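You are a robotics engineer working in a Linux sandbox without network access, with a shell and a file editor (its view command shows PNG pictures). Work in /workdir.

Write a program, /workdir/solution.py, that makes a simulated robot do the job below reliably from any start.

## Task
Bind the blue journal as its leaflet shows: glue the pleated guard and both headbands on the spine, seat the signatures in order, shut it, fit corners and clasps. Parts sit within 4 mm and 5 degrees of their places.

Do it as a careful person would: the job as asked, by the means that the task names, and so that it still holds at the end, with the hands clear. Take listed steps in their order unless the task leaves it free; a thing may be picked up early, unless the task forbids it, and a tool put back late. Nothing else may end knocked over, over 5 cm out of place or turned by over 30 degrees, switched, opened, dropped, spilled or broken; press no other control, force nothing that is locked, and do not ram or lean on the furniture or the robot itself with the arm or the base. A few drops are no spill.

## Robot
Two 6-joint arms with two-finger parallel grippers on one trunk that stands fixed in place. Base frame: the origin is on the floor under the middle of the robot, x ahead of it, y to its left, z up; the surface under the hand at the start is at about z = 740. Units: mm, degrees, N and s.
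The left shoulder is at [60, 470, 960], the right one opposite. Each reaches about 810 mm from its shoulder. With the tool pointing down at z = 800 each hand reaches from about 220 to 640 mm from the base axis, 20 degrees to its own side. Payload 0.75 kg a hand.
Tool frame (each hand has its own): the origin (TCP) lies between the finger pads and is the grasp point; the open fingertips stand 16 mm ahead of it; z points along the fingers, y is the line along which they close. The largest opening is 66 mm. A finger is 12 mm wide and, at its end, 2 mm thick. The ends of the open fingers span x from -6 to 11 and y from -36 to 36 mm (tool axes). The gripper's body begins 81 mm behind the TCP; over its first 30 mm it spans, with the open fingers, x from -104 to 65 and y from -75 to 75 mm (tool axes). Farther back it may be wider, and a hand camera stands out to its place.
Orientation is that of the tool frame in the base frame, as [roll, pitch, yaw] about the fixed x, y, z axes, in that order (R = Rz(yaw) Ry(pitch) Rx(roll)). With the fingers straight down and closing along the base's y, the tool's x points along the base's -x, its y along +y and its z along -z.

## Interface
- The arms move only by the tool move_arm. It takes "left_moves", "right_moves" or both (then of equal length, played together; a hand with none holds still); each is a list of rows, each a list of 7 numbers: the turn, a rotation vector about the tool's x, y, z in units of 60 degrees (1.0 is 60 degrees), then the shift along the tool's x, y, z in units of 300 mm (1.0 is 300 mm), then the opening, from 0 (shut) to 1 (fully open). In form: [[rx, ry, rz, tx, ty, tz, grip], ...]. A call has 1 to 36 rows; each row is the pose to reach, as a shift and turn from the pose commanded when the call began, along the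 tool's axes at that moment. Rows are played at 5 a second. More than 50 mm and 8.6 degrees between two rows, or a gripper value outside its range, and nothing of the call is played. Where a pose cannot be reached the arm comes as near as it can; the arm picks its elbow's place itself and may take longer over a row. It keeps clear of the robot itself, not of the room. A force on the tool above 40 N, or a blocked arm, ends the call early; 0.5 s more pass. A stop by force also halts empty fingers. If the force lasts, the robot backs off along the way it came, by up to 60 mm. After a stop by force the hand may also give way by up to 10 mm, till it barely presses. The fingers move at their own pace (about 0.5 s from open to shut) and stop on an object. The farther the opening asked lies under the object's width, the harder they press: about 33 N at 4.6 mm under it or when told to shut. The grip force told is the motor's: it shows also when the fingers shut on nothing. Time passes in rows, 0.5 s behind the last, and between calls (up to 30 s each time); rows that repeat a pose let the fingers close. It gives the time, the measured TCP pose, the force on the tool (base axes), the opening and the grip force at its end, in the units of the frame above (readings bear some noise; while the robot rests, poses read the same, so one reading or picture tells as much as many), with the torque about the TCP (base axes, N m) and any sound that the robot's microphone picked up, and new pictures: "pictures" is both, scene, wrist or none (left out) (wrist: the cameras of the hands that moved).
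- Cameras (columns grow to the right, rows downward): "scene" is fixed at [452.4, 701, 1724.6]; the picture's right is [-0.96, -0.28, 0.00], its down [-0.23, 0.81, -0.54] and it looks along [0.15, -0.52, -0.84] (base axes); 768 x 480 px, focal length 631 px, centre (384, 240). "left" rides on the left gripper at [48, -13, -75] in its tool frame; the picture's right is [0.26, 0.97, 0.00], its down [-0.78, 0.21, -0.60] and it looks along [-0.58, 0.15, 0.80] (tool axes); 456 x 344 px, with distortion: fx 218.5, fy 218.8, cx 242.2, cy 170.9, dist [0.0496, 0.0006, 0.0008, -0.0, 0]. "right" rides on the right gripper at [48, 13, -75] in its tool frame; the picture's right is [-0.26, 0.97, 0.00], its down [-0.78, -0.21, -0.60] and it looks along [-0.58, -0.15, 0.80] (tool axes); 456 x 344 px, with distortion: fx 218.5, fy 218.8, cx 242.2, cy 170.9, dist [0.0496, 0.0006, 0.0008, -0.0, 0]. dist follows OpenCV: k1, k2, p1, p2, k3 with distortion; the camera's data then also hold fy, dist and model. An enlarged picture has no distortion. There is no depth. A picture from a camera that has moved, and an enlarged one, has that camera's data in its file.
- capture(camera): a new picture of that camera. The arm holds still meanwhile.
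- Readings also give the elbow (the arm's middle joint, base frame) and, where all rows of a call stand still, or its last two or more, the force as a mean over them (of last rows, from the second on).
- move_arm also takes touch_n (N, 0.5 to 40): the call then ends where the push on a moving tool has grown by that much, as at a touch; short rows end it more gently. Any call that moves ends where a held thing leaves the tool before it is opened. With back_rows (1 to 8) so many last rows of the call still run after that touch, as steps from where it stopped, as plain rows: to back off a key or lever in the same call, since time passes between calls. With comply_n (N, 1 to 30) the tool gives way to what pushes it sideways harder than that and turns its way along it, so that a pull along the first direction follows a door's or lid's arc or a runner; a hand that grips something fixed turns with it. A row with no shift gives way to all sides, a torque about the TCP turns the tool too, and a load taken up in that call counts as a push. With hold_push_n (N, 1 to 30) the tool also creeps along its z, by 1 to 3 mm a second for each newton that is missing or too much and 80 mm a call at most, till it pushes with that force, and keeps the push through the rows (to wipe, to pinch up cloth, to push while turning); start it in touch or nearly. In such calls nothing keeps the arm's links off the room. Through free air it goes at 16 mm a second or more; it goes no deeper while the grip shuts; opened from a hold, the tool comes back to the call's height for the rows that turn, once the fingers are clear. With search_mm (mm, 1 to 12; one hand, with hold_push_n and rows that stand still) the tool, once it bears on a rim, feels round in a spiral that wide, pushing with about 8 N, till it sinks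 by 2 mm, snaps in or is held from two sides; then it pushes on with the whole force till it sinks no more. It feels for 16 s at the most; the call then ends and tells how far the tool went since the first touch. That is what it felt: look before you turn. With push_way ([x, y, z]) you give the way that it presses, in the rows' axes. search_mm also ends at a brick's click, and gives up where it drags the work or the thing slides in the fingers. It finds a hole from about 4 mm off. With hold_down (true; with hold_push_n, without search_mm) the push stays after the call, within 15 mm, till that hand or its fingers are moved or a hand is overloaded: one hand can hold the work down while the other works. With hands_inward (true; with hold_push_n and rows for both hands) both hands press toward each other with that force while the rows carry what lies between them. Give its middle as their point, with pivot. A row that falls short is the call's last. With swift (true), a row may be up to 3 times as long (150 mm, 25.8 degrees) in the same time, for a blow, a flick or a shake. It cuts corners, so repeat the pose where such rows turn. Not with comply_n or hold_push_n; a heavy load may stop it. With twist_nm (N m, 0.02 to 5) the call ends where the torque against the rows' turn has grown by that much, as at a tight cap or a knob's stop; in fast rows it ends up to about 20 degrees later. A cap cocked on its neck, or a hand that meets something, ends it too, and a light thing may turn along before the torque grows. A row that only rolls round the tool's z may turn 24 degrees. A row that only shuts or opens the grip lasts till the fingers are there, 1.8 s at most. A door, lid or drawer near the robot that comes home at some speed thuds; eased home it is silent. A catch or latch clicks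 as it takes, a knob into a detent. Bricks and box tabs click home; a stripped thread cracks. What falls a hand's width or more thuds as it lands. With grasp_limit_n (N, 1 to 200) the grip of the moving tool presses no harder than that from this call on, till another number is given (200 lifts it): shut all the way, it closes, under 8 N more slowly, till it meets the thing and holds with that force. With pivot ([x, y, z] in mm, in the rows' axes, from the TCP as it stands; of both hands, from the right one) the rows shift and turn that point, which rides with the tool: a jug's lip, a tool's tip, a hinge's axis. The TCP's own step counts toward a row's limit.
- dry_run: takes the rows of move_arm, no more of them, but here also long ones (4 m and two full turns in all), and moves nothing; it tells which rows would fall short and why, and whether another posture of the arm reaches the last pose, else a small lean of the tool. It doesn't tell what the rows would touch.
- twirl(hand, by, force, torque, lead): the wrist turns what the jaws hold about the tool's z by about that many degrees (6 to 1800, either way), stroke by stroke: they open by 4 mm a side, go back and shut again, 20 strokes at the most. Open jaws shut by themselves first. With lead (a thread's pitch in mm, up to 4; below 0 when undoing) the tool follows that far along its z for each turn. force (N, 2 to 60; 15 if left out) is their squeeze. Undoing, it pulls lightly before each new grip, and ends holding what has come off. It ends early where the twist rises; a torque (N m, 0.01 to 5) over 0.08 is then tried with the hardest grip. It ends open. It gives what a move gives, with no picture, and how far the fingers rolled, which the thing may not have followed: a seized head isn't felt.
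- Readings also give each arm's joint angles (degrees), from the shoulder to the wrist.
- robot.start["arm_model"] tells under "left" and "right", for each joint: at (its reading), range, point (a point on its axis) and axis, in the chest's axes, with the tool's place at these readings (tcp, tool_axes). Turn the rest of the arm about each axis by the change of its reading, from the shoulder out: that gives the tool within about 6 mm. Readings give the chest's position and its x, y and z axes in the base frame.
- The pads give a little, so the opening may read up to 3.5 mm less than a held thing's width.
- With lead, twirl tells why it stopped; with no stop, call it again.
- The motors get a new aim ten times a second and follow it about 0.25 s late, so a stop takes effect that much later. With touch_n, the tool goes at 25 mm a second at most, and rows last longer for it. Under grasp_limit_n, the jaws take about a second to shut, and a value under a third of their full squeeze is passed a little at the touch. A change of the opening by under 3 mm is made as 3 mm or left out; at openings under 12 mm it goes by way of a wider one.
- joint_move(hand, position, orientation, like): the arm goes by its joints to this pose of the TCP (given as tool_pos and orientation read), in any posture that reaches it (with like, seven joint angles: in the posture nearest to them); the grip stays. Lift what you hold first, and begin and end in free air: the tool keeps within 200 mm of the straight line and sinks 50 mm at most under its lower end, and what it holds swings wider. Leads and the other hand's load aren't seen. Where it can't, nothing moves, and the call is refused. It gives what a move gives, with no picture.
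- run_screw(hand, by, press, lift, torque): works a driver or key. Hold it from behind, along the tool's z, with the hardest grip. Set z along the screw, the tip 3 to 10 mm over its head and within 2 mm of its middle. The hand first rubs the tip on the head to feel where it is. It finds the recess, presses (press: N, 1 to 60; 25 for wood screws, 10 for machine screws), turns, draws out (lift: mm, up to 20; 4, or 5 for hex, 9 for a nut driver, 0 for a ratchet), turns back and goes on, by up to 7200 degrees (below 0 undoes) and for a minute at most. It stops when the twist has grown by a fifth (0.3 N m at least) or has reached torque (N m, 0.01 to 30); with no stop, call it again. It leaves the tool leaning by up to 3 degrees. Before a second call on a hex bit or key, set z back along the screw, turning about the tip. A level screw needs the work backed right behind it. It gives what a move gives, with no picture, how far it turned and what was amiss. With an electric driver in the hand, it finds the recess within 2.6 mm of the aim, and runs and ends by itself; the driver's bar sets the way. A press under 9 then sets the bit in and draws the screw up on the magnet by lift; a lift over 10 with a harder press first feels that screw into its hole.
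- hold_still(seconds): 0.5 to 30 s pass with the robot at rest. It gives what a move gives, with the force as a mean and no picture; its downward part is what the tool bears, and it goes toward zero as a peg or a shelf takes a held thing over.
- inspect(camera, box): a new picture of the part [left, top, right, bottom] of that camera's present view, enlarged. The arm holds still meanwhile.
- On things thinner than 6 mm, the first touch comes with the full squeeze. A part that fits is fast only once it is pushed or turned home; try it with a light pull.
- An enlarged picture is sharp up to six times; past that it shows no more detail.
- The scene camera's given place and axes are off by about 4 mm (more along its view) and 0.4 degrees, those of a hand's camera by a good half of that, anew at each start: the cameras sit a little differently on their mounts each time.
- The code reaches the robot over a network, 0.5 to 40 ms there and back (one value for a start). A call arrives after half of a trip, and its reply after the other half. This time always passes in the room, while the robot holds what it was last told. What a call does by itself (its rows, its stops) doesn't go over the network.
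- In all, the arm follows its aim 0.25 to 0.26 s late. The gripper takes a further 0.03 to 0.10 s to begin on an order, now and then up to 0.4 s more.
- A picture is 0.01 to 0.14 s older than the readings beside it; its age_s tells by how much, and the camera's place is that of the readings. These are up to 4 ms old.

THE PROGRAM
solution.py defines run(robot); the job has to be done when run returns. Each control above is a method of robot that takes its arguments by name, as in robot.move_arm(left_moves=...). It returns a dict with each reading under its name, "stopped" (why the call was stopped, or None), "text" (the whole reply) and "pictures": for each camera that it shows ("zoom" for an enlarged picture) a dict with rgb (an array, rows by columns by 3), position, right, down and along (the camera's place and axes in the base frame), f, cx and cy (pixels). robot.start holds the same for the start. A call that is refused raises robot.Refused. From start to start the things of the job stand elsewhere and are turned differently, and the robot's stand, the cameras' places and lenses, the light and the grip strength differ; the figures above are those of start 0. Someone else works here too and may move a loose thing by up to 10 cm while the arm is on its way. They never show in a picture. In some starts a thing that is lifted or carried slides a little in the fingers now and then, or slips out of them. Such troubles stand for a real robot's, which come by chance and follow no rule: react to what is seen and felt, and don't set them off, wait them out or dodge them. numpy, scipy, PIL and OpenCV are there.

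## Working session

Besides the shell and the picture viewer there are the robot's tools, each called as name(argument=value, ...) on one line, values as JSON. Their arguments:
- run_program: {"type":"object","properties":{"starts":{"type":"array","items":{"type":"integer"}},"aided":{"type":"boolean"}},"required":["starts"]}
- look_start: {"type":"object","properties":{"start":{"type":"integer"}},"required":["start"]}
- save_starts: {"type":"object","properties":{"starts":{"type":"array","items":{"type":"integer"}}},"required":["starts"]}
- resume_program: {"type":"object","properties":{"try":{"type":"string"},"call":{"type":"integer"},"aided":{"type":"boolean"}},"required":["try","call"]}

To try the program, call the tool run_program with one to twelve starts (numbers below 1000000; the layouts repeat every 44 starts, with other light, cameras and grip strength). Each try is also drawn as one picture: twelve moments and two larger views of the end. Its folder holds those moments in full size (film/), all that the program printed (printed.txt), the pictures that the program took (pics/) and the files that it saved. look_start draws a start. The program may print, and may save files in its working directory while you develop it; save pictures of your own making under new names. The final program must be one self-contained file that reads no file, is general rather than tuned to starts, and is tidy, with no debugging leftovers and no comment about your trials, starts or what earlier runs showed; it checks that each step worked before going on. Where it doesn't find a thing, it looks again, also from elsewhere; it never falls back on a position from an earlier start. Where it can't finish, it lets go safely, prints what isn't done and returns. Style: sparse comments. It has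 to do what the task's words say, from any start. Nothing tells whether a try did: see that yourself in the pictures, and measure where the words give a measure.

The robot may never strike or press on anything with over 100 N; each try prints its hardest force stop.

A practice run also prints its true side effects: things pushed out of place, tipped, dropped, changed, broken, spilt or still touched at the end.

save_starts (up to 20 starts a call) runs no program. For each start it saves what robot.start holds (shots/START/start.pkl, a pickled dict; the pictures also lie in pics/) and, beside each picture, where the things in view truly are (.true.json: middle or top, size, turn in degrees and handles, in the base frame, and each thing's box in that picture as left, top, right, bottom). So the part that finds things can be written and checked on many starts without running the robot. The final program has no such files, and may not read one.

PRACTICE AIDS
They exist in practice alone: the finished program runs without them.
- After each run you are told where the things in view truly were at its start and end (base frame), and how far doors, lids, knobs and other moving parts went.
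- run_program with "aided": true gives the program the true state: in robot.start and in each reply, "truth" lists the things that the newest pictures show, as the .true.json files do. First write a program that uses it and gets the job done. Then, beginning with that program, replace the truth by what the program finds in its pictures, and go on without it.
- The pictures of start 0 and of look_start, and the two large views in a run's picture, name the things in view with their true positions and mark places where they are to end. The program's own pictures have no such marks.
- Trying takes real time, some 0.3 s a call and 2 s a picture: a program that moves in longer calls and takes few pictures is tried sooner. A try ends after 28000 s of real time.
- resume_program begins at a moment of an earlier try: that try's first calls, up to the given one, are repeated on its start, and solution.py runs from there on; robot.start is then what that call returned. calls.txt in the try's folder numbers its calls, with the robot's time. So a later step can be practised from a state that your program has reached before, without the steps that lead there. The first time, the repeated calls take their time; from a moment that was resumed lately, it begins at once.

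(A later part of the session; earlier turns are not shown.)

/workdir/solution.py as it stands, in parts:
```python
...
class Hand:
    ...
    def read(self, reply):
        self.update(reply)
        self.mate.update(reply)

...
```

```bash
cd /workdir; for d in runs/083_*; do echo "## $d"; grep -E "Trouble|>> |Not done|fitted|^  at " $d/log.txt | cut -c1-170;  grep -B1 "letgo.*what=guard" $d/log.txt | head -1; done
```

```text
## runs/083_start2001
  fitted share=0.70 mm=0.35 degrees=0.40 what=guard est=[364.8 0.1 783.6][0.2 -0.3] true=[357.0 -5.0 783.0]y90T0
  fitted share=0.68 mm=1.01 degrees=0.70 what=headband est=[445.9 -1.2 781.7][-0.6 -0.3] true=[438.0 -7.0 782.0]y89T0
  fitted share=0.70 mm=0.71 degrees=0.40 what=headband est=[284.6 -0.3 781.4][-0.3 -0.2] true=[277.0 -4.0 782.0]y-90T0
  down 0:0.5,-0.7,-0.2 0:0.3,0.4,-0.1
## runs/083_start2009
  fitted share=0.70 mm=0.42 degrees=0.35 what=guard est=[364.4 -2.0 783.7][0.0 -0.4] true=[372.0 -5.0 783.0]y-91T0
  fitted share=0.60 mm=1.50 degrees=0.39 what=headband est=[445.9 -3.6 781.6][-0.3 0.1] true=[453.0 -7.0 782.0]y89T0
  fitted share=0.70 mm=0.79 degrees=0.59 what=headband est=[283.7 -1.5 781.4][-0.5 -0.2] true=[291.0 -4.0 782.0]y89T0
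  down 0:-0.1,0.7,0.0 0:0.2,-0.8,-0.2 1:0.4,-0.2,-0.1
## runs/083_start2070
  fitted share=0.72 mm=0.75 degrees=0.26 what=guard est=[385.6 -1.5 783.6][0.1 -0.2] true=[387.0 -2.0 783.0]y-90T0
  fitted share=0.61 mm=1.57 degrees=0.48 what=headband est=[467.1 0.1 781.3][-0.3 -0.1] true=[468.0 0.0 782.0]y90T0
  fitted share=0.73 mm=1.28 degrees=0.68 what=headband est=[305.4 -1.6 781.3][-0.5 -0.1] true=[306.0 -2.0 782.0]y90T0
  down 0:0.2,-0.7,-0.3 0:0.0,-0.2,-0.1
## runs/083_start2073
  fitted share=0.78 mm=0.24 degrees=0.18 what=guard est=[365.1 -0.9 783.7][0.1 -0.2] true=[375.0 2.0 783.0]y-90T0
  fitted share=0.66 mm=1.55 degrees=0.49 what=headband est=[445.7 0.8 781.6][-0.1 0.1] true=[455.0 4.0 782.0]y90T0
  fitted share=0.77 mm=1.46 degrees=0.94 what=headband est=[284.1 -1.4 781.2][-0.3 -0.3] true=[293.0 1.0 782.0]y90T0
  down 0:0.0,-1.6,-3.2 0:0.0,-0.6,0.4 1:-0.6,0.2,-0.6
## runs/083_start2077
  at set_down:1699 < rearrange:1765 < <genexpr>:1931 < ready:1931 < lay_out:1956
Trouble: something has been moved
  fitted share=0.73 mm=0.82 degrees=0.29 what=guard est=[364.6 -0.8 783.7][0.3 -0.1] true=[375.0 -3.0 783.0]y-90T0
  fitted share=0.60 mm=1.52 degrees=0.50 what=headband est=[446.4 -0.7 781.6][-0.1 -0.3] true=[457.0 -3.0 782.0]y-90T0
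  fitted share=0.65 mm=1.73 degrees=0.43 what=headband est=[283.3 -0.6 781.5][-0.2 -0.0] true=[294.0 -3.0 782.0]y91T0
  down 0:-0.6,0.1,-0.1
## runs/083_start2082
  fitted share=0.72 mm=0.28 degrees=0.29 what=guard est=[365.8 -1.8 783.6][-0.1 -0.3] true=[371.0 0.0 783.0]y-90T0
  fitted share=0.59 mm=2.04 degrees=0.45 what=headband est=[448.5 -1.3 781.8][-0.3 -0.2] true=[453.0 0.0 782.0]y89T0
  fitted share=0.67 mm=0.95 degrees=0.65 what=headband est=[284.9 -1.3 781.4][-0.5 -0.1] true=[290.0 0.0 782.0]y89T0
  down 0:-0.0,-0.1,0.2
## runs/083_start2084
  >> 314 move_arm stopped in row 6 (right hand): the held thing left the tool; the commanded pose is now the measured one stopped in row 6 (right hand): the held thing le
  at check:759 < play:880 < follow:810 < line:813 < take:1583 < fetch:1981
Trouble: the pleated guard slipped from the fingers
  fitted share=0.70 mm=0.61 degrees=0.21 what=guard est=[440.5 -58.8 783.7][0.2 -0.1] true=[437.0 -59.0 783.0]y90T0
  fitted share=0.73 mm=1.50 degrees=0.50 what=headband est=[522.3 -59.4 781.4][-0.2 0.2] true=[519.0 -60.0 782.0]y90T0
  fitted share=0.49 mm=2.34 degrees=0.41 what=headband est=[359.1 -60.0 781.3][-0.2 0.3] true=[356.0 -60.0 782.0]y90T0
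  down 0:-1.1,-0.5,-1.7 0:-0.0,-0.2,0.1
## runs/083_start2085
  fitted share=0.74 mm=0.53 degrees=0.37 what=guard est=[384.6 -1.1 783.6][-0.2 -0.2] true=[388.0 -4.0 783.0]y-90T0
  fitted share=0.60 mm=1.66 degrees=0.63 what=headband est=[465.8 -1.9 781.4][-0.2 -0.4] true=[468.0 -4.0 782.0]y-90T0
  >> REFUSED joint_move it found no way there; nothing moved
  fitted share=0.68 mm=1.17 degrees=0.51 what=headband est=[304.8 -0.1 781.3][-0.3 0.1] true=[307.0 -3.0 782.0]y90T0
  down 0:0.8,0.5,1.6 0:-0.8,-0.1,-1.5 1:-0.2,-0.2,-0.5
## runs/083_start2101
  fitted share=0.74 mm=0.29 degrees=0.13 what=guard est=[365.9 -0.5 783.8][-0.0 -0.2] true=[370.0 -8.0 783.0]y90T0
  fitted share=0.41 mm=2.16 degrees=0.23 what=headband est=[448.6 -0.8 781.6][-0.0 0.0] true=[452.0 -7.0 782.0]y90T0
  fitted share=0.67 mm=1.89 degrees=0.65 what=headband est=[284.6 -1.5 781.5][-0.6 -0.2] true=[289.0 -10.0 782.0]y90T0
  down 0:-1.2,-0.1,-1.5 0:0.1,0.5,-0.6 1:0.1,0.4,0.1
## runs/083_start2109
  fitted share=0.72 mm=0.47 degrees=0.37 what=guard est=[365.0 -0.6 783.6][-0.1 -0.3] true=[359.0 -4.0 783.0]y-90T0
  at see:1555 < reach_for:1590 < take:1569 < fetch:1981 < fit:2071 < fit_band:2145
Trouble: the headband is not where it was
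  fitted share=0.68 mm=1.97 degrees=0.39 what=headband est=[448.1 -0.9 781.5][-0.3 -0.0] true=[441.0 -4.0 782.0]y-90T0
  fitted share=0.64 mm=2.95 degrees=0.61 what=headband est=[284.3 -4.2 781.5][-0.4 0.3] true=[277.0 -6.0 782.0]y90T0
  down 0:-0.5,-1.1,-1.0 0:-0.5,0.9,1.9 1:0.3,-0.2,0.5
## runs/083_start2110
  fitted share=0.72 mm=0.41 degrees=0.28 what=guard est=[365.1 -2.5 783.5][0.0 -0.3] true=[367.0 -4.0 783.0]y-90T0
  fitted share=0.70 mm=1.54 degrees=0.65 what=headband est=[447.3 -1.2 781.7][-0.5 -0.2] true=[448.0 -3.0 782.0]y90T0
  fitted share=0.70 mm=0.89 degrees=0.22 what=headband est=[284.5 -1.5 781.5][-0.1 0.1] true=[286.0 -4.0 782.0]y90T0
  down 0:0.1,-0.0,-0.0
## runs/083_start2111
  fitted share=0.74 mm=0.29 degrees=0.22 what=guard est=[366.2 1.3 783.6][0.1 -0.2] true=[370.0 7.0 783.0]y-90T0
  fitted share=0.67 mm=1.36 degrees=0.14 what=headband est=[447.2 3.0 781.5][0.0 -0.2] true=[451.0 9.0 782.0]y-90T0
  fitted share=0.70 mm=1.54 degrees=0.47 what=headband est=[286.4 2.3 781.4][-0.3 -0.2] true=[290.0 8.0 782.0]y90T0
  down 0:0.6,0.0,-0.2
```

```bash
cd /workdir && python3 final.py && wc -l solution.py && python3 -c "import ast;ast.parse(open('solution.py').read())" && grep -n "open(\|truth\|pickle\|imwrite\|LAST" solution.py | head -20; tail -120 solution.py
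```

```text
2374 lines, longest 148
2374 solution.py
        """Their angles, seen from the end of the journal."""
        self.face(self.right, 'the end of the journal', apply(self.spine.T, [-85, 0, 50]), 190, 45, 0)
        for body in [self.spine] + self.covers:
            body.cov = body.cov + 3 * body.play
        self.look([self.right], [self.spine] + self.covers, [apply(self.spine.T, box((-85, -60), 35, (-6, 116)))])
        return [self.angle(cover) for cover in self.covers]

    def press_boards(self, hand):
        grip = self.plan(hand, self.spine, [self.spine.T], [Hold((0, 0, 107), Y, 54, 0)], yielding=self.covers).grip
        if grip is None:
            raise Trouble('there is no way to take the boards')
        at = lambda up: over(self.spine.T @ grip.pose, up)
        hand.jaws(66)
        eyes = self.approach(hand, self.hover(hand, at(0), 30), at(0)[:3, 3], at(0))
        hand.settle(at(20), tries=1)
        self.look(eyes, self.covers, [at(0)[:3, 3] + box(45, 45, 25)])
        hand.settle(pose((self.fore_edge() - self.spine.p) * [1, 1, 0]) @ at(20))
        if self.lower(hand, at(0), 0) < 5:
            for gap in (62, 58.3, 54.6):
                hand.jaws(gap)
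        hand.jaws(66)
        hand.line(self.hover(hand, at(0), 35), 6)
        for cover in self.covers:
            self.swung(cover, max(self.angle(cover), SHUT))

    def measure_angle(self, hand, cover):
        fit = self.look([hand], [cover, self.spine], [cover.corners])
        options = [(fit.share(cover), cover.local)]
        for angle in range(0, 96, 4) if fit.share(cover) < 0.45 else ():
            cover.local = self.hinge(cover) @ pose(R=rot(angle * X))
            prior = cover.T, 9 * turned(cover.play, self.spine.R)
            options.append((refine(fit.views, [cover], self.everything(), {cover: prior}).share() - 0.1, cover.local))
        cover.local = max(options, key=lambda option: option[0])[1]
        return self.angle(cover)

    # -- when things go wrong, and at the end

    def fallen(self, part):
        """Where to look for a part that has slipped: where it came from; a signature that was over the guard, in the pleat below."""
        part.attach(self.board)
        if part.shape not in LOOSE:
            place = part.origin
            if part in self.signatures and abs(apply(inv(self.spine.T), part.middle)[1]) < 4 * PITCH:
                guard, self.fitted[part] = self.fitted['guard'], part
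                part.attach(guard)
                place = pose([0, PITCH * np.clip(round(apply(part.local, 5 * Z)[1] / PITCH), -2, 2), 4.3])
            part.local, (part.cov, part.play), part.stray = place, part.seating, spread(6, 8)
        self.doubt(part)

    def withdraw(self, hand):
        """Up and away from the bench, wherever things may now be."""
        if hand.dropped:
            part, hand.held = hand.held, None
            self.fallen(part)
        if not hand.held and hand.grip == 0:
            hand.relax()
            hand.jaws(hand.gap + 7)
        hand.step(hand.tool.T)
        if self.bottom(hand, hand.tool.T) < self.top() + 20:
            hand.line(self.hover(hand, hand.meant, 45), 8)
            hand.line(self.raised(hand, hand.meant, self.top() + 25), 18)

    def recover(self):
        for hand in self.hands:
            self.withdraw(hand)
        self.park()
        before, lay, case = self.board.T, self.spine.local, [b for b in self.things() if b.rides(self.spine)]
        self.find_board(130, range(-21, 22, 3), case)
        if np.abs(gap_between(self.board.T, before)).max() > 5:
            self.unsettle()
        self.find(self.spine, case, 110, range(-30, 31, 5))
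        if np.abs(gap_between(self.spine.local, lay)).max() < 3:
            self.spine.local = lay
        self.spine.cov = self.spine.cov + self.spine.play
        self.upset = False

    def attempt(self, step, tries=7):
        for setbacks in range(tries):
            self.setbacks = setbacks
            try:
                if self.upset:
                    self.recover()
                step()
                return True
            except (Trouble, self.robot.Refused, ValueError, LookupError) as trouble:
                print(f'Trouble: {trouble}')
                self.upset = True
        return False

    def slide_back(self):
        self.put_away()
        if self.home is not None and np.abs(gap_between(self.home, self.board.T)).max() > 15:
            self.drag(self.home)

    def let_go(self):
        """The last resort: what a hand still holds is lowered where it was taken."""
        for hand in self.hands:
            if hand.held:
                T = self.board.T @ hand.held.taken
                self.travel(hand, self.hover(hand, T, 40))
                self.lower(hand, T, 0)
                self.release(hand, self.board)

    def work(self):
        steps, undone = self.steps(), []
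        for k, (_, step) in enumerate(steps):
            if not self.attempt(step):
                undone = [name for name, _ in steps[k:]]
                break
        if not self.attempt(self.slide_back, 3):
            undone.append('putting things back')
            self.upset = False
            self.attempt(self.let_go, 2)
        self.attempt(self.park, 2)
        undone += self.flaws
        print('Not done: ' + '; '.join(undone) if undone else 'The journal is bound.')


def run(robot):
    Job(robot).work()
```

run_program(starts=[2012,2013,2014,2015,2016,2017,2018,2019,2020,2021,2022,2023])

```text
start 2012: the program ran to its end; ended at 1554 s after 1289 calls; force stops 0; side effects: none; picture: runs/084_start2012/film.png
truly, at the start (base frame, mm): pleated guard middle [477.0, -20.0, 757.0], turned -88.0 degrees; striped headband middle [408.0, -156.0, 756.0], turned 9.0 degrees; striped headband middle [507.0, -116.0, 756.0], turned 45.0 degrees; red tabbed signature middle [442.0, 439.0, 800.0], turned -90.0 degrees; yellow tabbed signature middle [442.0, 363.0, 800.0], turned -90.0 degrees; green tabbed signature middle [442.0, 515.0, 800.0], turned -90.0 degrees; blue tabbed signature middle [442.0, 401.0, 800.0], turned -90.0 degrees; purple tabbed signature middle [442.0, 477.0, 800.0], turned -90.0 degrees; brass corner middle [392.0, -120.0, 776.0], turned -90.0 degrees; brass corner middle [323.0, -120.0, 776.0], turned 90.0 degrees; brass corner middle [392.0, -180.0, 776.0], turned -90.0 degrees; brass corner middle [323.0, -180.0, 776.0], turned 90.0 degrees; brass clasp middle [357.0, -35.0, 760.0], turned -86.0 degrees; brass clasp middle [300.0, -33.0, 756.0], turned -173.0 degrees; case back board middle [452.0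, 86.0, 772.0], turned to -0.0 degrees (shut 90.0, open 0.0); nozzle glue bottle middle [517.0, -170.0, 813.0], turned -90.0 degrees
truly, at the end (base frame, mm): pleated guard middle [453.0, 165.0, 783.0], turned -89.0 degrees; striped headband middle [372.0, 163.0, 782.0], turned 91.0 degrees; red tabbed signature middle [452.0, 182.0, 829.0], turned -89.0 degrees; yellow tabbed signature middle [452.0, 175.0, 829.0], turned -89.0 degrees; green tabbed signature middle [452.0, 165.0, 829.0], turned -89.0 degrees; blue tabbed signature middle [453.0, 159.0, 829.0], turned -89.0 degrees; purple tabbed signature middle [453.0, 153.0, 829.0], turned -89.0 degrees; brass corner middle [377.0, 188.0, 874.0], turned 91.0 degrees; brass corner middle [526.0, 192.0, 874.0], turned -89.0 degrees; brass corner middle [527.0, 144.0, 874.0], turned -89.0 degrees; brass corner middle [377.0, 141.0, 874.0], turned 91.0 degrees; brass clasp middle [484.0, 169.0, 879.0], turned 91.0 degrees; brass clasp middle [419.0, 167.0, 879.0], turned 91.0 degrees; case front board middle [452.0, 190.0, 830.0], turned to 90.0 degrees (shut 90.0, open 0.0); case back board middle [453.0, 142.0, 830.0], turned to 91.3 degrees (shut 90.0, open 0.0); nozzle glue bottle middle [519.0, -170.0, 813.0], turned -90.0 degrees
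truly, parts that move: case back board turns from 90 (shut) to 0 (open) degrees: -0 at the start, -0 to 92 on the way, 91.3 at the end; case front board turns from 90 (shut) to 0 (open) degrees: -0 at the start, -0 to 90.7 on the way, 90 at the end
The journal is bound.

start 2013: the program ran to its end; ended at 1665 s after 1396 calls; force stops 0; side effects: none; picture: runs/084_start2013/film.png
truly, at the start (base frame, mm): pleated guard middle [310.0, 111.0, 757.0], turned -15.0 degrees; striped headband middle [464.0, -162.0, 756.0], turned -50.0 degrees; striped headband middle [581.0, -146.0, 754.0], turned 44.0 degrees; red tabbed signature middle [442.0, 439.0, 800.0], turned -90.0 degrees; yellow tabbed signature middle [442.0, 363.0, 800.0], turned -90.0 degrees; green tabbed signature middle [442.0, 515.0, 800.0], turned -90.0 degrees; blue tabbed signature middle [442.0, 401.0, 800.0], turned -90.0 degrees; purple tabbed signature middle [442.0, 477.0, 800.0], turned -90.0 degrees; brass corner middle [391.0, -120.0, 776.0], turned -90.0 degrees; brass corner middle [323.0, -120.0, 776.0], turned 90.0 degrees; brass corner middle [391.0, -180.0, 776.0], turned -90.0 degrees; brass corner middle [323.0, -180.0, 776.0], turned 90.0 degrees; brass clasp middle [357.0, -35.0, 760.0], turned -86.0 degrees; brass clasp middle [307.0, -35.0, 760.0], turned -95.0 degrees; case back board middle [452.0, 86.0, 772.0], turned to -0.0 degrees (shut 90.0, open 0.0); blue journal case middle [452.0, 165.0, 772.0], turned -90.0 degrees
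truly, at the end (base frame, mm): pleated guard middle [454.0, 159.0, 783.0], turned 91.0 degrees; striped headband middle [373.0, 157.0, 782.0], turned 92.0 degrees; red tabbed signature middle [453.0, 176.0, 829.0], turned -89.0 degrees; yellow tabbed signature middle [454.0, 166.0, 829.0], turned -89.0 degrees; green tabbed signature middle [454.0, 159.0, 829.0], turned -89.0 degrees; blue tabbed signature middle [454.0, 151.0, 829.0], turned -89.0 degrees; purple tabbed signature middle [454.0, 144.0, 829.0], turned -89.0 degrees; brass corner middle [377.0, 182.0, 874.0], turned 92.0 degrees; brass corner middle [528.0, 186.0, 874.0], turned -88.0 degrees; brass corner middle [529.0, 135.0, 874.0], turned -88.0 degrees; brass corner middle [378.0, 133.0, 874.0], turned 91.0 degrees; brass clasp middle [421.0, 158.0, 879.0], turned 91.0 degrees; brass clasp middle [486.0, 160.0, 879.0], turned 91.0 degrees; case front board middle [453.0, 184.0, 830.0], turned to 89.8 degrees (shut 90.0, open 0.0); case back board middle [454.0, 134.0, 830.0], turned to 90.1 degrees (shut 90.0, open 0.0); nozzle glue bottle middle [518.0, -169.0, 813.0], turned -90.0 degrees
truly, parts that move: case back board turns from 90 (shut) to 0 (open) degrees: -0 at the start, -0 to 90.8 on the way, 90.1 at the end; case front board turns from 90 (shut) to 0 (open) degrees: -0 at the start, -0 to 90.3 on the way, 89.8 at the end
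Trouble: the yellow signature does not sit right
The journal is bound.

start 2014: the program ran to its end; ended at 1553 s after 1352 calls; force stops 0; side effects: none; picture: runs/084_start2014/film.png
truly, at the start (base frame, mm): pleated guard middle [477.0, -120.0, 757.0], turned -88.0 degrees; striped headband middle [281.0, -331.0, 748.0], turned -45.0 degrees; striped headband middle [571.0, -257.0, 756.0], turned 14.0 degrees; red tabbed signature middle [442.0, 339.0, 800.0], turned -90.0 degrees; yellow tabbed signature middle [442.0, 263.0, 800.0], turned -90.0 degrees; green tabbed signature middle [442.0, 415.0, 800.0], turned -90.0 degrees; blue tabbed signature middle [442.0, 301.0, 800.0], turned -90.0 degrees; purple tabbed signature middle [442.0, 377.0, 800.0], turned -90.0 degrees; brass corner middle [391.0, -220.0, 776.0], turned -90.0 degrees; brass corner middle [323.0, -220.0, 776.0], turned 90.0 degrees; brass corner middle [391.0, -280.0, 776.0], turned -90.0 degrees; brass corner middle [323.0, -280.0, 776.0], turned 90.0 degrees; brass clasp middle [357.0, -135.0, 760.0], turned -86.0 degrees; brass clasp middle [307.0, -135.0, 760.0], turned -95.0 degrees; case front board middle [452.0, 144.0, 772.0], turned to -0.0 degrees (shut 90.0, open 0.0); blue journal case middle [452.0, 65.0, 772.0], turned -90.0 degrees
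truly, at the end (base frame, mm): pleated guard middle [453.0, 62.0, 783.0], turned 93.0 degrees; striped headband middle [371.0, 59.0, 782.0], turned -87.0 degrees; red tabbed signature middle [451.0, 76.0, 829.0], turned -87.0 degrees; yellow tabbed signature middle [453.0, 67.0, 829.0], turned -87.0 degrees; green tabbed signature middle [453.0, 61.0, 829.0], turned -87.0 degrees; blue tabbed signature middle [453.0, 55.0, 829.0], turned -87.0 degrees; purple tabbed signature middle [454.0, 48.0, 829.0], turned -88.0 degrees; brass corner middle [376.0, 84.0, 874.0], turned 92.0 degrees; brass corner middle [526.0, 91.0, 874.0], turned -88.0 degrees; brass corner middle [528.0, 42.0, 874.0], turned -88.0 degrees; brass corner middle [377.0, 35.0, 874.0], turned 92.0 degrees; brass clasp middle [484.0, 65.0, 879.0], turned 92.0 degrees; brass clasp middle [420.0, 62.0, 879.0], turned 92.0 degrees; case front board middle [451.0, 88.0, 830.0], turned to 90.1 degrees (shut 90.0, open 0.0); nozzle glue bottle middle [519.0, -271.0, 813.0], turned -90.0 degrees; case back board middle [453.0, 39.0, 830.0], turned to 90.7 degrees (shut 90.0, open 0.0)
truly, parts that move: case front board turns from 90 (shut) to 0 (open) degrees: -0 at the start, -0 to 90.6 on the way, 90.1 at the end; case back board turns from 90 (shut) to 0 (open) degrees: -0 at the start, -0 to 90.7 on the way, 90.7 at the end
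The journal is bound.

start 2015: the program ran to its end; ended at 1510 s after 1268 calls; force stops 0; side effects: none; picture: runs/084_start2015/film.png
truly, at the start (base frame, mm): pleated guard middle [477.0, -70.0, 757.0], turned -88.0 degrees; striped headband middle [332.0, -289.0, 744.0], turned 164.0 degrees; striped headband middle [459.0, -148.0, 756.0], turned -178.0 degrees; red tabbed signature middle [442.0, 389.0, 800.0], turned -90.0 degrees; yellow tabbed signature middle [442.0, 313.0, 800.0], turned -90.0 degrees; green tabbed signature middle [442.0, 465.0, 800.0], turned -90.0 degrees; blue tabbed signature middle [442.0, 351.0, 800.0], turned -90.0 degrees; purple tabbed signature middle [442.0, 427.0, 800.0], turned -90.0 degrees; brass corner middle [391.0, -170.0, 776.0], turned -90.0 degrees; brass corner middle [323.0, -170.0, 776.0], turned 90.0 degrees; brass corner middle [391.0, -230.0, 776.0], turned -90.0 degrees; brass corner middle [323.0, -230.0, 776.0], turned 90.0 degrees; brass clasp middle [357.0, -85.0, 760.0], turned -86.0 degrees; brass clasp middle [307.0, -85.0, 760.0], turned -95.0 degrees; nozzle glue bottle middle [517.0, -220.0, 813.0], turned -90.0 degrees; case back board middle [452.0, 36.0, 772.0], turned to -0.0 degrees (shut 90.0, open 0.0)
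truly, at the end (base frame, mm): striped headband middle [372.0, 113.0, 782.0], turned -89.0 degrees; red tabbed signature middle [453.0, 130.0, 829.0], turned -89.0 degrees; yellow tabbed signature middle [452.0, 121.0, 829.0], turned -89.0 degrees; green tabbed signature middle [452.0, 113.0, 829.0], turned -89.0 degrees; blue tabbed signature middle [452.0, 106.0, 829.0], turned -89.0 degrees; purple tabbed signature middle [452.0, 99.0, 829.0], turned -89.0 degrees; brass corner middle [376.0, 137.0, 874.0], turned 91.0 degrees; brass corner middle [527.0, 141.0, 874.0], turned -88.0 degrees; brass corner middle [528.0, 91.0, 874.0], turned -89.0 degrees; brass corner middle [377.0, 88.0, 874.0], turned 92.0 degrees; brass clasp middle [485.0, 116.0, 879.0], turned 91.0 degrees; brass clasp middle [421.0, 115.0, 879.0], turned 91.0 degrees; nozzle glue bottle middle [518.0, -221.0, 813.0], turned -90.0 degrees; case front board middle [452.0, 139.0, 830.0], turned to 90.0 degrees (shut 90.0, open 0.0); case back board middle [453.0, 89.0, 830.0], turned to 90.8 degrees (shut 90.0, open 0.0); blue journal case middle [452.0, 114.0, 772.0], turned -89.0 degrees
truly, parts that move: case back board turns from 90 (shut) to 0 (open) degrees: -0 at the start, -0 to 90.9 on the way, 90.8 at the end; case front board turns from 90 (shut) to 0 (open) degrees: -0 at the start, -0 to 90.9 on the way, 90 at the end
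The journal is bound.

start 2016: the program ran to its end; ended at 1501 s after 1262 calls; force stops 0; side effects: none; picture: runs/084_start2016/film.png
truly, at the start (base frame, mm): pleated guard middle [527.0, -120.0, 757.0], turned -88.0 degrees; striped headband middle [514.0, -264.0, 756.0], turned -107.0 degrees; striped headband middle [326.0, -291.0, 752.0], turned 176.0 degrees; red tabbed signature middle [492.0, 339.0, 800.0], turned -90.0 degrees; yellow tabbed signature middle [492.0, 263.0, 800.0], turned -90.0 degrees; green tabbed signature middle [492.0, 415.0, 800.0], turned -90.0 degrees; blue tabbed signature middle [492.0, 301.0, 800.0], turned -90.0 degrees; purple tabbed signature middle [492.0, 377.0, 800.0], turned -90.0 degrees; brass corner middle [442.0, -220.0, 776.0], turned -90.0 degrees; brass corner middle [373.0, -220.0, 776.0], turned 90.0 degrees; brass corner middle [442.0, -280.0, 776.0], turned -90.0 degrees; brass corner middle [373.0, -280.0, 776.0], turned 90.0 degrees; brass clasp middle [407.0, -135.0, 760.0], turned -86.0 degrees; brass clasp middle [357.0, -135.0, 760.0], turned -95.0 degrees; nozzle glue bottle middle [567.0, -270.0, 813.0], turned -90.0 degrees; case back board middle [502.0, -14.0, 772.0], turned to -0.0 degrees (shut 90.0, open 0.0)
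truly, at the end (base frame, mm): pleated guard middle [500.0, 61.0, 783.0], turned -88.0 degrees; striped headband middle [418.0, 60.0, 782.0], turned -89.0 degrees; red tabbed signature middle [499.0, 75.0, 829.0], turned -88.0 degrees; yellow tabbed signature middle [499.0, 68.0, 829.0], turned -88.0 degrees; green tabbed signature middle [500.0, 61.0, 829.0], turned -88.0 degrees; blue tabbed signature middle [501.0, 54.0, 829.0], turned -88.0 degrees; purple tabbed signature middle [500.0, 47.0, 829.0], turned -88.0 degrees; brass corner middle [423.0, 84.0, 874.0], turned 92.0 degrees; brass corner middle [573.0, 88.0, 874.0], turned -88.0 degrees; brass corner middle [574.0, 39.0, 874.0], turned -89.0 degrees; brass corner middle [424.0, 35.0, 874.0], turned 92.0 degrees; brass clasp middle [531.0, 63.0, 879.0], turned 92.0 degrees; brass clasp middle [467.0, 62.0, 879.0], turned 92.0 degrees; case front board middle [499.0, 86.0, 830.0], turned to 90.4 degrees (shut 90.0, open 0.0); case back board middle [500.0, 37.0, 830.0], turned to 90.2 degrees (shut 90.0, open 0.0); black collar middle [595.0, -515.0, 746.0], turned -90.0 degrees
truly, parts that move: case back board turns from 90 (shut) to 0 (open) degrees: -0 at the start, -0 to 91.1 on the way, 90.2 at the end; case front board turns from 90 (shut) to 0 (open) degrees: -0 at the start, -0 to 90.4 on the way, 90.4 at the end
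The journal is bound.

start 2017: the program ran to its end; ended at 1931 s after 1676 calls; force stops 0; side effects: none; picture: runs/084_start2017/film.png
truly, at the start (base frame, mm): pleated guard middle [469.0, -55.0, 757.0], turned 94.0 degrees; striped headband middle [381.0, -262.0, 756.0], turned 158.0 degrees; striped headband middle [571.0, -156.0, 756.0], turned 137.0 degrees; red tabbed signature middle [442.0, 389.0, 800.0], turned -90.0 degrees; yellow tabbed signature middle [442.0, 313.0, 800.0], turned -90.0 degrees; green tabbed signature middle [442.0, 465.0, 800.0], turned -90.0 degrees; blue tabbed signature middle [442.0, 351.0, 800.0], turned -90.0 degrees; purple tabbed signature middle [442.0, 427.0, 800.0], turned -90.0 degrees; brass corner middle [391.0, -170.0, 776.0], turned -90.0 degrees; brass corner middle [323.0, -170.0, 776.0], turned 90.0 degrees; brass corner middle [391.0, -230.0, 776.0], turned -90.0 degrees; brass corner middle [323.0, -230.0, 776.0], turned 90.0 degrees; brass clasp middle [357.0, -85.0, 760.0], turned -86.0 degrees; brass clasp middle [307.0, -85.0, 760.0], turned -95.0 degrees; case front board middle [452.0, 194.0, 772.0], turned to -0.0 degrees (shut 90.0, open 0.0); blue journal case middle [452.0, 115.0, 772.0], turned -90.0 degrees
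truly, at the end (base frame, mm): red tabbed signature middle [451.0, 133.0, 829.0], turned -89.0 degrees; yellow tabbed signature middle [451.0, 126.0, 829.0], turned -89.0 degrees; green tabbed signature middle [451.0, 119.0, 829.0], turned -89.0 degrees; blue tabbed signature middle [451.0, 112.0, 829.0], turned -89.0 degrees; purple tabbed signature middle [452.0, 104.0, 829.0], turned -89.0 degrees; brass corner middle [377.0, 142.0, 874.0], turned 91.0 degrees; brass corner middle [527.0, 144.0, 874.0], turned -89.0 degrees; brass corner middle [528.0, 96.0, 874.0], turned -89.0 degrees; brass corner middle [376.0, 93.0, 874.0], turned 92.0 degrees; brass clasp middle [420.0, 119.0, 879.0], turned 91.0 degrees; brass clasp middle [484.0, 120.0, 879.0], turned 91.0 degrees; nozzle glue bottle middle [519.0, -219.0, 813.0], turned -90.0 degrees; case front board middle [452.0, 143.0, 830.0], turned to 90.0 degrees (shut 90.0, open 0.0); case back board middle [453.0, 94.0, 830.0], turned to 90.9 degrees (shut 90.0, open 0.0); blue journal case middle [452.0, 118.0, 772.0], turned -89.0 degrees; binding board middle [432.0, 116.0, 767.0], turned -90.0 degrees
truly, parts that move: case front board turns from 90 (shut) to 0 (open) degrees: -0 at the start, -0 to 90.8 on the way, 90 at the end; case back board turns from 90 (shut) to 0 (open) degrees: -0 at the start, -0 to 90.9 on the way, 90.9 at the end
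Trouble: the fingers missed the pleated guard
Trouble: the yellow signature slipped from the fingers
Trouble: the purple signature slipped from the fingers
Trouble: the corner did not go on
Trouble: the corner did not go on
Trouble: the corner did not go on
The journal is bound.

start 2018: the program ran to its end; ended at 1541 s after 1346 calls; force stops 0; side effects: none; picture: runs/084_start2018/film.png
truly, at the start (base frame, mm): pleated guard middle [477.0, -70.0, 757.0], turned -88.0 degrees; striped headband middle [408.0, -287.0, 748.0], turned 20.0 degrees; striped headband middle [444.0, -219.0, 756.0], turned 135.0 degrees; red tabbed signature middle [442.0, 389.0, 800.0], turned -90.0 degrees; yellow tabbed signature middle [442.0, 313.0, 800.0], turned -90.0 degrees; green tabbed signature middle [442.0, 465.0, 800.0], turned -90.0 degrees; blue tabbed signature middle [442.0, 351.0, 800.0], turned -90.0 degrees; purple tabbed signature middle [442.0, 427.0, 800.0], turned -90.0 degrees; brass corner middle [392.0, -170.0, 776.0], turned -90.0 degrees; brass corner middle [323.0, -170.0, 776.0], turned 90.0 degrees; brass corner middle [392.0, -230.0, 776.0], turned -90.0 degrees; brass corner middle [323.0, -230.0, 776.0], turned 90.0 degrees; brass clasp middle [357.0, -85.0, 760.0], turned -86.0 degrees; brass clasp middle [307.0, -85.0, 760.0], turned -95.0 degrees; case front board middle [452.0, 194.0, 772.0], turned to -0.0 degrees (shut 90.0, open 0.0); case back board middle [452.0, 36.0, 772.0], turned to -0.0 degrees (shut 90.0, open 0.0)
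truly, at the end (base frame, mm): pleated guard middle [454.0, 112.0, 783.0], turned -88.0 degrees; striped headband middle [373.0, 108.0, 782.0], turned 91.0 degrees; red tabbed signature middle [453.0, 128.0, 829.0], turned -88.0 degrees; yellow tabbed signature middle [453.0, 120.0, 829.0], turned -88.0 degrees; green tabbed signature middle [453.0, 114.0, 829.0], turned -88.0 degrees; blue tabbed signature middle [454.0, 106.0, 829.0], turned -88.0 degrees; purple tabbed signature middle [455.0, 99.0, 829.0], turned -88.0 degrees; brass corner middle [527.0, 138.0, 874.0], turned -89.0 degrees; brass corner middle [529.0, 89.0, 874.0], turned -88.0 degrees; brass clasp middle [484.0, 113.0, 879.0], turned 92.0 degrees; brass clasp middle [421.0, 110.0, 879.0], turned 91.0 degrees; nozzle glue bottle middle [519.0, -218.0, 813.0], turned -90.0 degrees; case front board middle [452.0, 137.0, 830.0], turned to 90.0 degrees (shut 90.0, open 0.0); case back board middle [454.0, 87.0, 830.0], turned to 90.4 degrees (shut 90.0, open 0.0); blue journal case middle [453.0, 112.0, 772.0], turned -88.0 degrees; binding board middle [434.0, 117.0, 767.0], turned -90.0 degrees
truly, parts that move: case front board turns from 90 (shut) to 0 (open) degrees: -0 at the start, -0 to 90.3 on the way, 90 at the end; case back board turns from 90 (shut) to 0 (open) degrees: -0 at the start, -0 to 91 on the way, 90.4 at the end
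Trouble: the yellow signature does not sit right
The journal is bound.

start 2019: the program ran to its end; ended at 1474 s after 1285 calls; force stops 0; side effects: none; picture: runs/084_start2019/film.png
truly, at the start (base frame, mm): pleated guard middle [527.0, -170.0, 757.0], turned -88.0 degrees; striped headband middle [440.0, -383.0, 753.0], turned 71.0 degrees; striped headband middle [505.0, -297.0, 756.0], turned 66.0 degrees; red tabbed signature middle [492.0, 289.0, 800.0], turned -90.0 degrees; yellow tabbed signature middle [492.0, 213.0, 800.0], turned -90.0 degrees; green tabbed signature middle [492.0, 365.0, 800.0], turned -90.0 degrees; blue tabbed signature middle [492.0, 251.0, 800.0], turned -90.0 degrees; purple tabbed signature middle [492.0, 327.0, 800.0], turned -90.0 degrees; brass corner middle [441.0, -270.0, 776.0], turned -90.0 degrees; brass corner middle [373.0, -270.0, 776.0], turned 90.0 degrees; brass corner middle [441.0, -330.0, 776.0], turned -90.0 degrees; brass corner middle [373.0, -330.0, 776.0], turned 90.0 degrees; brass clasp middle [407.0, -185.0, 760.0], turned -86.0 degrees; brass clasp middle [357.0, -185.0, 760.0], turned -95.0 degrees; case front board middle [502.0, 94.0, 772.0], turned to -0.0 degrees (shut 90.0, open 0.0); blue journal case middle [502.0, 15.0, 772.0], turned -90.0 degrees
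truly, at the end (base frame, mm): pleated guard middle [502.0, 14.0, 783.0], turned -89.0 degrees; striped headband middle [421.0, 13.0, 782.0], turned -89.0 degrees; red tabbed signature middle [501.0, 28.0, 829.0], turned -89.0 degrees; yellow tabbed signature middle [502.0, 21.0, 829.0], turned -89.0 degrees; green tabbed signature middle [503.0, 15.0, 829.0], turned -89.0 degrees; blue tabbed signature middle [502.0, 9.0, 829.0], turned -89.0 degrees; purple tabbed signature middle [503.0, 0.0, 829.0], turned -89.0 degrees; brass corner middle [427.0, 38.0, 874.0], turned 91.0 degrees; brass corner middle [576.0, 40.0, 874.0], turned -89.0 degrees; brass corner middle [427.0, -12.0, 874.0], turned 91.0 degrees; brass corner middle [577.0, -9.0, 874.0], turned -89.0 degrees; brass clasp middle [534.0, 16.0, 879.0], turned 91.0 degrees; brass clasp middle [470.0, 14.0, 879.0], turned 91.0 degrees; case front board middle [502.0, 40.0, 830.0], turned to 90.1 degrees (shut 90.0, open 0.0); nozzle glue bottle middle [567.0, -321.0, 813.0], turned -90.0 degrees; case back board middle [502.0, -10.0, 830.0], turned to 90.1 degrees (shut 90.0, open 0.0)
truly, parts that move: case front board turns from 90 (shut) to 0 (open) degrees: -0 at the start, -0 to 90.6 on the way, 90.1 at the end; case back board turns from 90 (shut) to 0 (open) degrees: -0 at the start, -0 to 91.2 on the way, 90.1 at the end
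The journal is bound.

start 2020: the program ran to its end; ended at 1597 s after 1328 calls; force stops 0; side effects: none; picture: runs/084_start2020/film.png
truly, at the start (base frame, mm): pleated guard middle [577.0, -70.0, 757.0], turned -88.0 degrees; striped headband middle [443.0, -273.0, 756.0], turned -7.0 degrees; striped headband middle [569.0, -182.0, 756.0], turned 24.0 degrees; red tabbed signature middle [542.0, 389.0, 800.0], turned -90.0 degrees; yellow tabbed signature middle [542.0, 313.0, 800.0], turned -90.0 degrees; green tabbed signature middle [542.0, 465.0, 800.0], turned -90.0 degrees; blue tabbed signature middle [542.0, 351.0, 800.0], turned -90.0 degrees; purple tabbed signature middle [542.0, 427.0, 800.0], turned -90.0 degrees; brass corner middle [491.0, -170.0, 776.0], turned -90.0 degrees; brass corner middle [423.0, -170.0, 776.0], turned 90.0 degrees; brass corner middle [491.0, -230.0, 776.0], turned -90.0 degrees; brass corner middle [423.0, -230.0, 776.0], turned 90.0 degrees; brass clasp middle [457.0, -85.0, 760.0], turned -86.0 degrees; brass clasp middle [407.0, -85.0, 760.0], turned -95.0 degrees; case back board middle [552.0, 36.0, 772.0], turned to -0.0 degrees (shut 90.0, open 0.0); nozzle glue bottle middle [617.0, -220.0, 813.0], turned -90.0 degrees
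truly, at the end (base frame, mm): pleated guard middle [553.0, 119.0, 783.0], turned -90.0 degrees; striped headband middle [472.0, 119.0, 782.0], turned 90.0 degrees; red tabbed signature middle [554.0, 135.0, 829.0], turned -90.0 degrees; yellow tabbed signature middle [552.0, 126.0, 829.0], turned -90.0 degrees; green tabbed signature middle [553.0, 119.0, 829.0], turned -90.0 degrees; blue tabbed signature middle [553.0, 113.0, 829.0], turned -90.0 degrees; purple tabbed signature middle [553.0, 105.0, 829.0], turned -90.0 degrees; brass corner middle [478.0, 144.0, 874.0], turned 90.0 degrees; brass corner middle [628.0, 144.0, 874.0], turned -90.0 degrees; brass corner middle [478.0, 95.0, 874.0], turned 90.0 degrees; brass corner middle [628.0, 95.0, 874.0], turned -90.0 degrees; brass clasp middle [585.0, 121.0, 879.0], turned 91.0 degrees; brass clasp middle [521.0, 120.0, 879.0], turned 90.0 degrees; case front board middle [553.0, 144.0, 830.0], turned to 90.2 degrees (shut 90.0, open 0.0); case back board middle [553.0, 95.0, 830.0], turned to 90.8 degrees (shut 90.0, open 0.0); blue journal case middle [553.0, 119.0, 772.0], turned -90.0 degrees
truly, parts that move: case back board turns from 90 (shut) to 0 (open) degrees: -0 at the start, -0 to 90.8 on the way, 90.8 at the end; case front board turns from 90 (shut) to 0 (open) degrees: -0 at the start, -0 to 91.1 on the way, 90.2 at the end
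The journal is bound.

start 2021: the program ran to its end; ended at 1554 s after 1343 calls; force stops 0; side effects: none; picture: runs/084_start2021/film.png
truly, at the start (base frame, mm): pleated guard middle [477.0, -70.0, 757.0], turned -88.0 degrees; striped headband middle [597.0, -143.0, 748.0], turned -90.0 degrees; striped headband middle [435.0, -200.0, 756.0], turned -18.0 degrees; red tabbed signature middle [442.0, 389.0, 800.0], turned -90.0 degrees; yellow tabbed signature middle [442.0, 313.0, 800.0], turned -90.0 degrees; green tabbed signature middle [442.0, 465.0, 800.0], turned -90.0 degrees; blue tabbed signature middle [442.0, 351.0, 800.0], turned -90.0 degrees; purple tabbed signature middle [442.0, 427.0, 800.0], turned -90.0 degrees; brass corner middle [391.0, -170.0, 776.0], turned -90.0 degrees; brass corner middle [323.0, -170.0, 776.0], turned 90.0 degrees; brass corner middle [391.0, -230.0, 776.0], turned -90.0 degrees; brass corner middle [323.0, -230.0, 776.0], turned 90.0 degrees; brass clasp middle [357.0, -85.0, 760.0], turned -86.0 degrees; brass clasp middle [307.0, -85.0, 760.0], turned -95.0 degrees; case back board middle [452.0, 36.0, 772.0], turned to -0.0 degrees (shut 90.0, open 0.0); blue journal case middle [452.0, 115.0, 772.0], turned -90.0 degrees
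truly, at the end (base frame, mm): pleated guard middle [453.0, 114.0, 783.0], turned -90.0 degrees; striped headband middle [371.0, 115.0, 782.0], turned 90.0 degrees; red tabbed signature middle [453.0, 129.0, 829.0], turned -90.0 degrees; yellow tabbed signature middle [452.0, 121.0, 829.0], turned -90.0 degrees; green tabbed signature middle [452.0, 114.0, 829.0], turned -90.0 degrees; blue tabbed signature middle [454.0, 107.0, 829.0], turned -90.0 degrees; purple tabbed signature middle [453.0, 100.0, 829.0], turned -90.0 degrees; brass corner middle [377.0, 140.0, 874.0], turned 90.0 degrees; brass corner middle [527.0, 140.0, 874.0], turned -90.0 degrees; brass corner middle [528.0, 91.0, 874.0], turned -90.0 degrees; brass corner middle [377.0, 90.0, 874.0], turned 91.0 degrees; brass clasp middle [421.0, 115.0, 879.0], turned 90.0 degrees; brass clasp middle [485.0, 117.0, 879.0], turned 90.0 degrees; nozzle glue bottle middle [519.0, -220.0, 813.0], turned -90.0 degrees; case front board middle [453.0, 140.0, 830.0], turned to 90.0 degrees (shut 90.0, open 0.0); case back board middle [453.0, 90.0, 830.0], turned to 90.7 degrees (shut 90.0, open 0.0)
truly, parts that move: case back board turns from 90 (shut) to 0 (open) degrees: -0 at the start, -0 to 91.2 on the way, 90.7 at the end; case front board turns from 90 (shut) to 0 (open) degrees: -0 at the start, -0 to 90.4 on the way, 90 at the end
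Trouble: the green signature slipped from the fingers
The journal is bound.

start 2022: the program ran to its end; ended at 1652 s after 1370 calls; force stops 0; side effects: none; picture: runs/084_start2022/film.png
truly, at the start (base frame, mm): pleated guard middle [477.0, -70.0, 757.0], turned -88.0 degrees; striped headband middle [278.0, -211.0, 744.0], turned -97.0 degrees; striped headband middle [464.0, -283.0, 753.0], turned 72.0 degrees; red tabbed signature middle [442.0, 389.0, 800.0], turned -90.0 degrees; yellow tabbed signature middle [442.0, 313.0, 800.0], turned -90.0 degrees; green tabbed signature middle [442.0, 465.0, 800.0], turned -90.0 degrees; blue tabbed signature middle [442.0, 351.0, 800.0], turned -90.0 degrees; purple tabbed signature middle [442.0, 427.0, 800.0], turned -90.0 degrees; brass corner middle [391.0, -170.0, 776.0], turned -90.0 degrees; brass corner middle [323.0, -170.0, 776.0], turned 90.0 degrees; brass corner middle [391.0, -230.0, 776.0], turned -90.0 degrees; brass corner middle [323.0, -230.0, 776.0], turned 90.0 degrees; brass clasp middle [357.0, -85.0, 760.0], turned -86.0 degrees; brass clasp middle [307.0, -85.0, 760.0], turned -95.0 degrees; case front board middle [452.0, 194.0, 772.0], turned to -0.0 degrees (shut 90.0, open 0.0); case back board middle [452.0, 36.0, 772.0], turned to -0.0 degrees (shut 90.0, open 0.0)
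truly, at the end (base frame, mm): pleated guard middle [455.0, 116.0, 783.0], turned -89.0 degrees; red tabbed signature middle [454.0, 130.0, 829.0], turned -89.0 degrees; yellow tabbed signature middle [454.0, 123.0, 829.0], turned -89.0 degrees; green tabbed signature middle [454.0, 116.0, 829.0], turned -89.0 degrees; blue tabbed signature middle [455.0, 108.0, 829.0], turned -89.0 degrees; purple tabbed signature middle [456.0, 101.0, 829.0], turned -89.0 degrees; brass corner middle [378.0, 139.0, 874.0], turned 92.0 degrees; brass corner middle [528.0, 142.0, 874.0], turned -89.0 degrees; brass corner middle [379.0, 90.0, 874.0], turned 91.0 degrees; brass corner middle [529.0, 93.0, 874.0], turned -89.0 degrees; brass clasp middle [485.0, 118.0, 879.0], turned 92.0 degrees; brass clasp middle [422.0, 117.0, 879.0], turned 91.0 degrees; nozzle glue bottle middle [521.0, -219.0, 813.0], turned -90.0 degrees; case front board middle [453.0, 141.0, 830.0], turned to 90.1 degrees (shut 90.0, open 0.0); case back board middle [454.0, 92.0, 830.0], turned to 90.8 degrees (shut 90.0, open 0.0); blue journal case middle [454.0, 116.0, 772.0], turned -89.0 degrees
truly, parts that move: case front board turns from 90 (shut) to 0 (open) degrees: -0 at the start, -0 to 90.3 on the way, 90.1 at the end; case back board turns from 90 (shut) to 0 (open) degrees: -0 at the start, -2 to 91.6 on the way, 90.8 at the end
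Trouble: something has been moved
The journal is bound.

start 2023: the program ran to its end; ended at 1595 s after 1358 calls; force stops 0; side effects: none; picture: runs/084_start2023/film.png
truly, at the start (base frame, mm): pleated guard middle [295.0, 152.0, 757.0], turned -164.0 degrees; striped headband middle [585.0, -141.0, 748.0], turned -77.0 degrees; striped headband middle [513.0, -100.0, 756.0], turned -17.0 degrees; red tabbed signature middle [442.0, 439.0, 800.0], turned -90.0 degrees; yellow tabbed signature middle [442.0, 363.0, 800.0], turned -90.0 degrees; green tabbed signature middle [442.0, 515.0, 800.0], turned -90.0 degrees; blue tabbed signature middle [442.0, 401.0, 800.0], turned -90.0 degrees; purple tabbed signature middle [442.0, 477.0, 800.0], turned -90.0 degrees; brass corner middle [392.0, -120.0, 776.0], turned -90.0 degrees; brass corner middle [323.0, -120.0, 776.0], turned 90.0 degrees; brass corner middle [392.0, -180.0, 776.0], turned -90.0 degrees; brass corner middle [323.0, -180.0, 776.0], turned 90.0 degrees; brass clasp middle [440.0, -35.0, 760.0], turned 111.0 degrees; brass clasp middle [567.0, -54.0, 756.0], turned -148.0 degrees; case back board middle [452.0, 86.0, 772.0], turned to -0.0 degrees (shut 90.0, open 0.0); nozzle glue bottle middle [517.0, -170.0, 813.0], turned -90.0 degrees
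truly, at the end (base frame, mm): pleated guard middle [455.0, 165.0, 783.0], turned -89.0 degrees; striped headband middle [536.0, 167.0, 782.0], turned 91.0 degrees; red tabbed signature middle [454.0, 182.0, 829.0], turned -89.0 degrees; yellow tabbed signature middle [455.0, 175.0, 829.0], turned -89.0 degrees; green tabbed signature middle [455.0, 167.0, 829.0], turned -89.0 degrees; blue tabbed signature middle [454.0, 158.0, 829.0], turned -89.0 degrees; purple tabbed signature middle [455.0, 151.0, 829.0], turned -89.0 degrees; brass corner middle [380.0, 189.0, 874.0], turned 91.0 degrees; brass corner middle [529.0, 192.0, 874.0], turned -89.0 degrees; brass corner middle [531.0, 142.0, 874.0], turned -89.0 degrees; brass corner middle [379.0, 140.0, 874.0], turned 89.0 degrees; brass clasp middle [486.0, 166.0, 879.0], turned -89.0 degrees; brass clasp middle [423.0, 166.0, 879.0], turned -90.0 degrees; case front board middle [454.0, 191.0, 830.0], turned to 89.9 degrees (shut 90.0, open 0.0); case back board middle [455.0, 141.0, 830.0], turned to 90.3 degrees (shut 90.0, open 0.0); nozzle glue bottle middle [519.0, -169.0, 813.0], turned -90.0 degrees
truly, parts that move: case back board turns from 90 (shut) to 0 (open) degrees: -0 at the start, -0 to 91.5 on the way, 90.3 at the end; case front board turns from 90 (shut) to 0 (open) degrees: -0 at the start, -0 to 90.1 on the way, 89.9 at the end
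The journal is bound.
```

```bash
cd /workdir && cp solution.py solution_084.py && ls runs/084_start2018 runs/084_start2018/film | head -40
```

```text
runs/084_start2018:
calls.txt
film
film.png
pics
printed.txt
solution.py

runs/084_start2018/film:
00_0s.png
01_52s.png
02_97s.png
03_137s.png
04_223s.png
05_353s.png
06_545s.png
07_712s.png
08_879s.png
09_1032s.png
10_1269s.png
11_1541s.png
```

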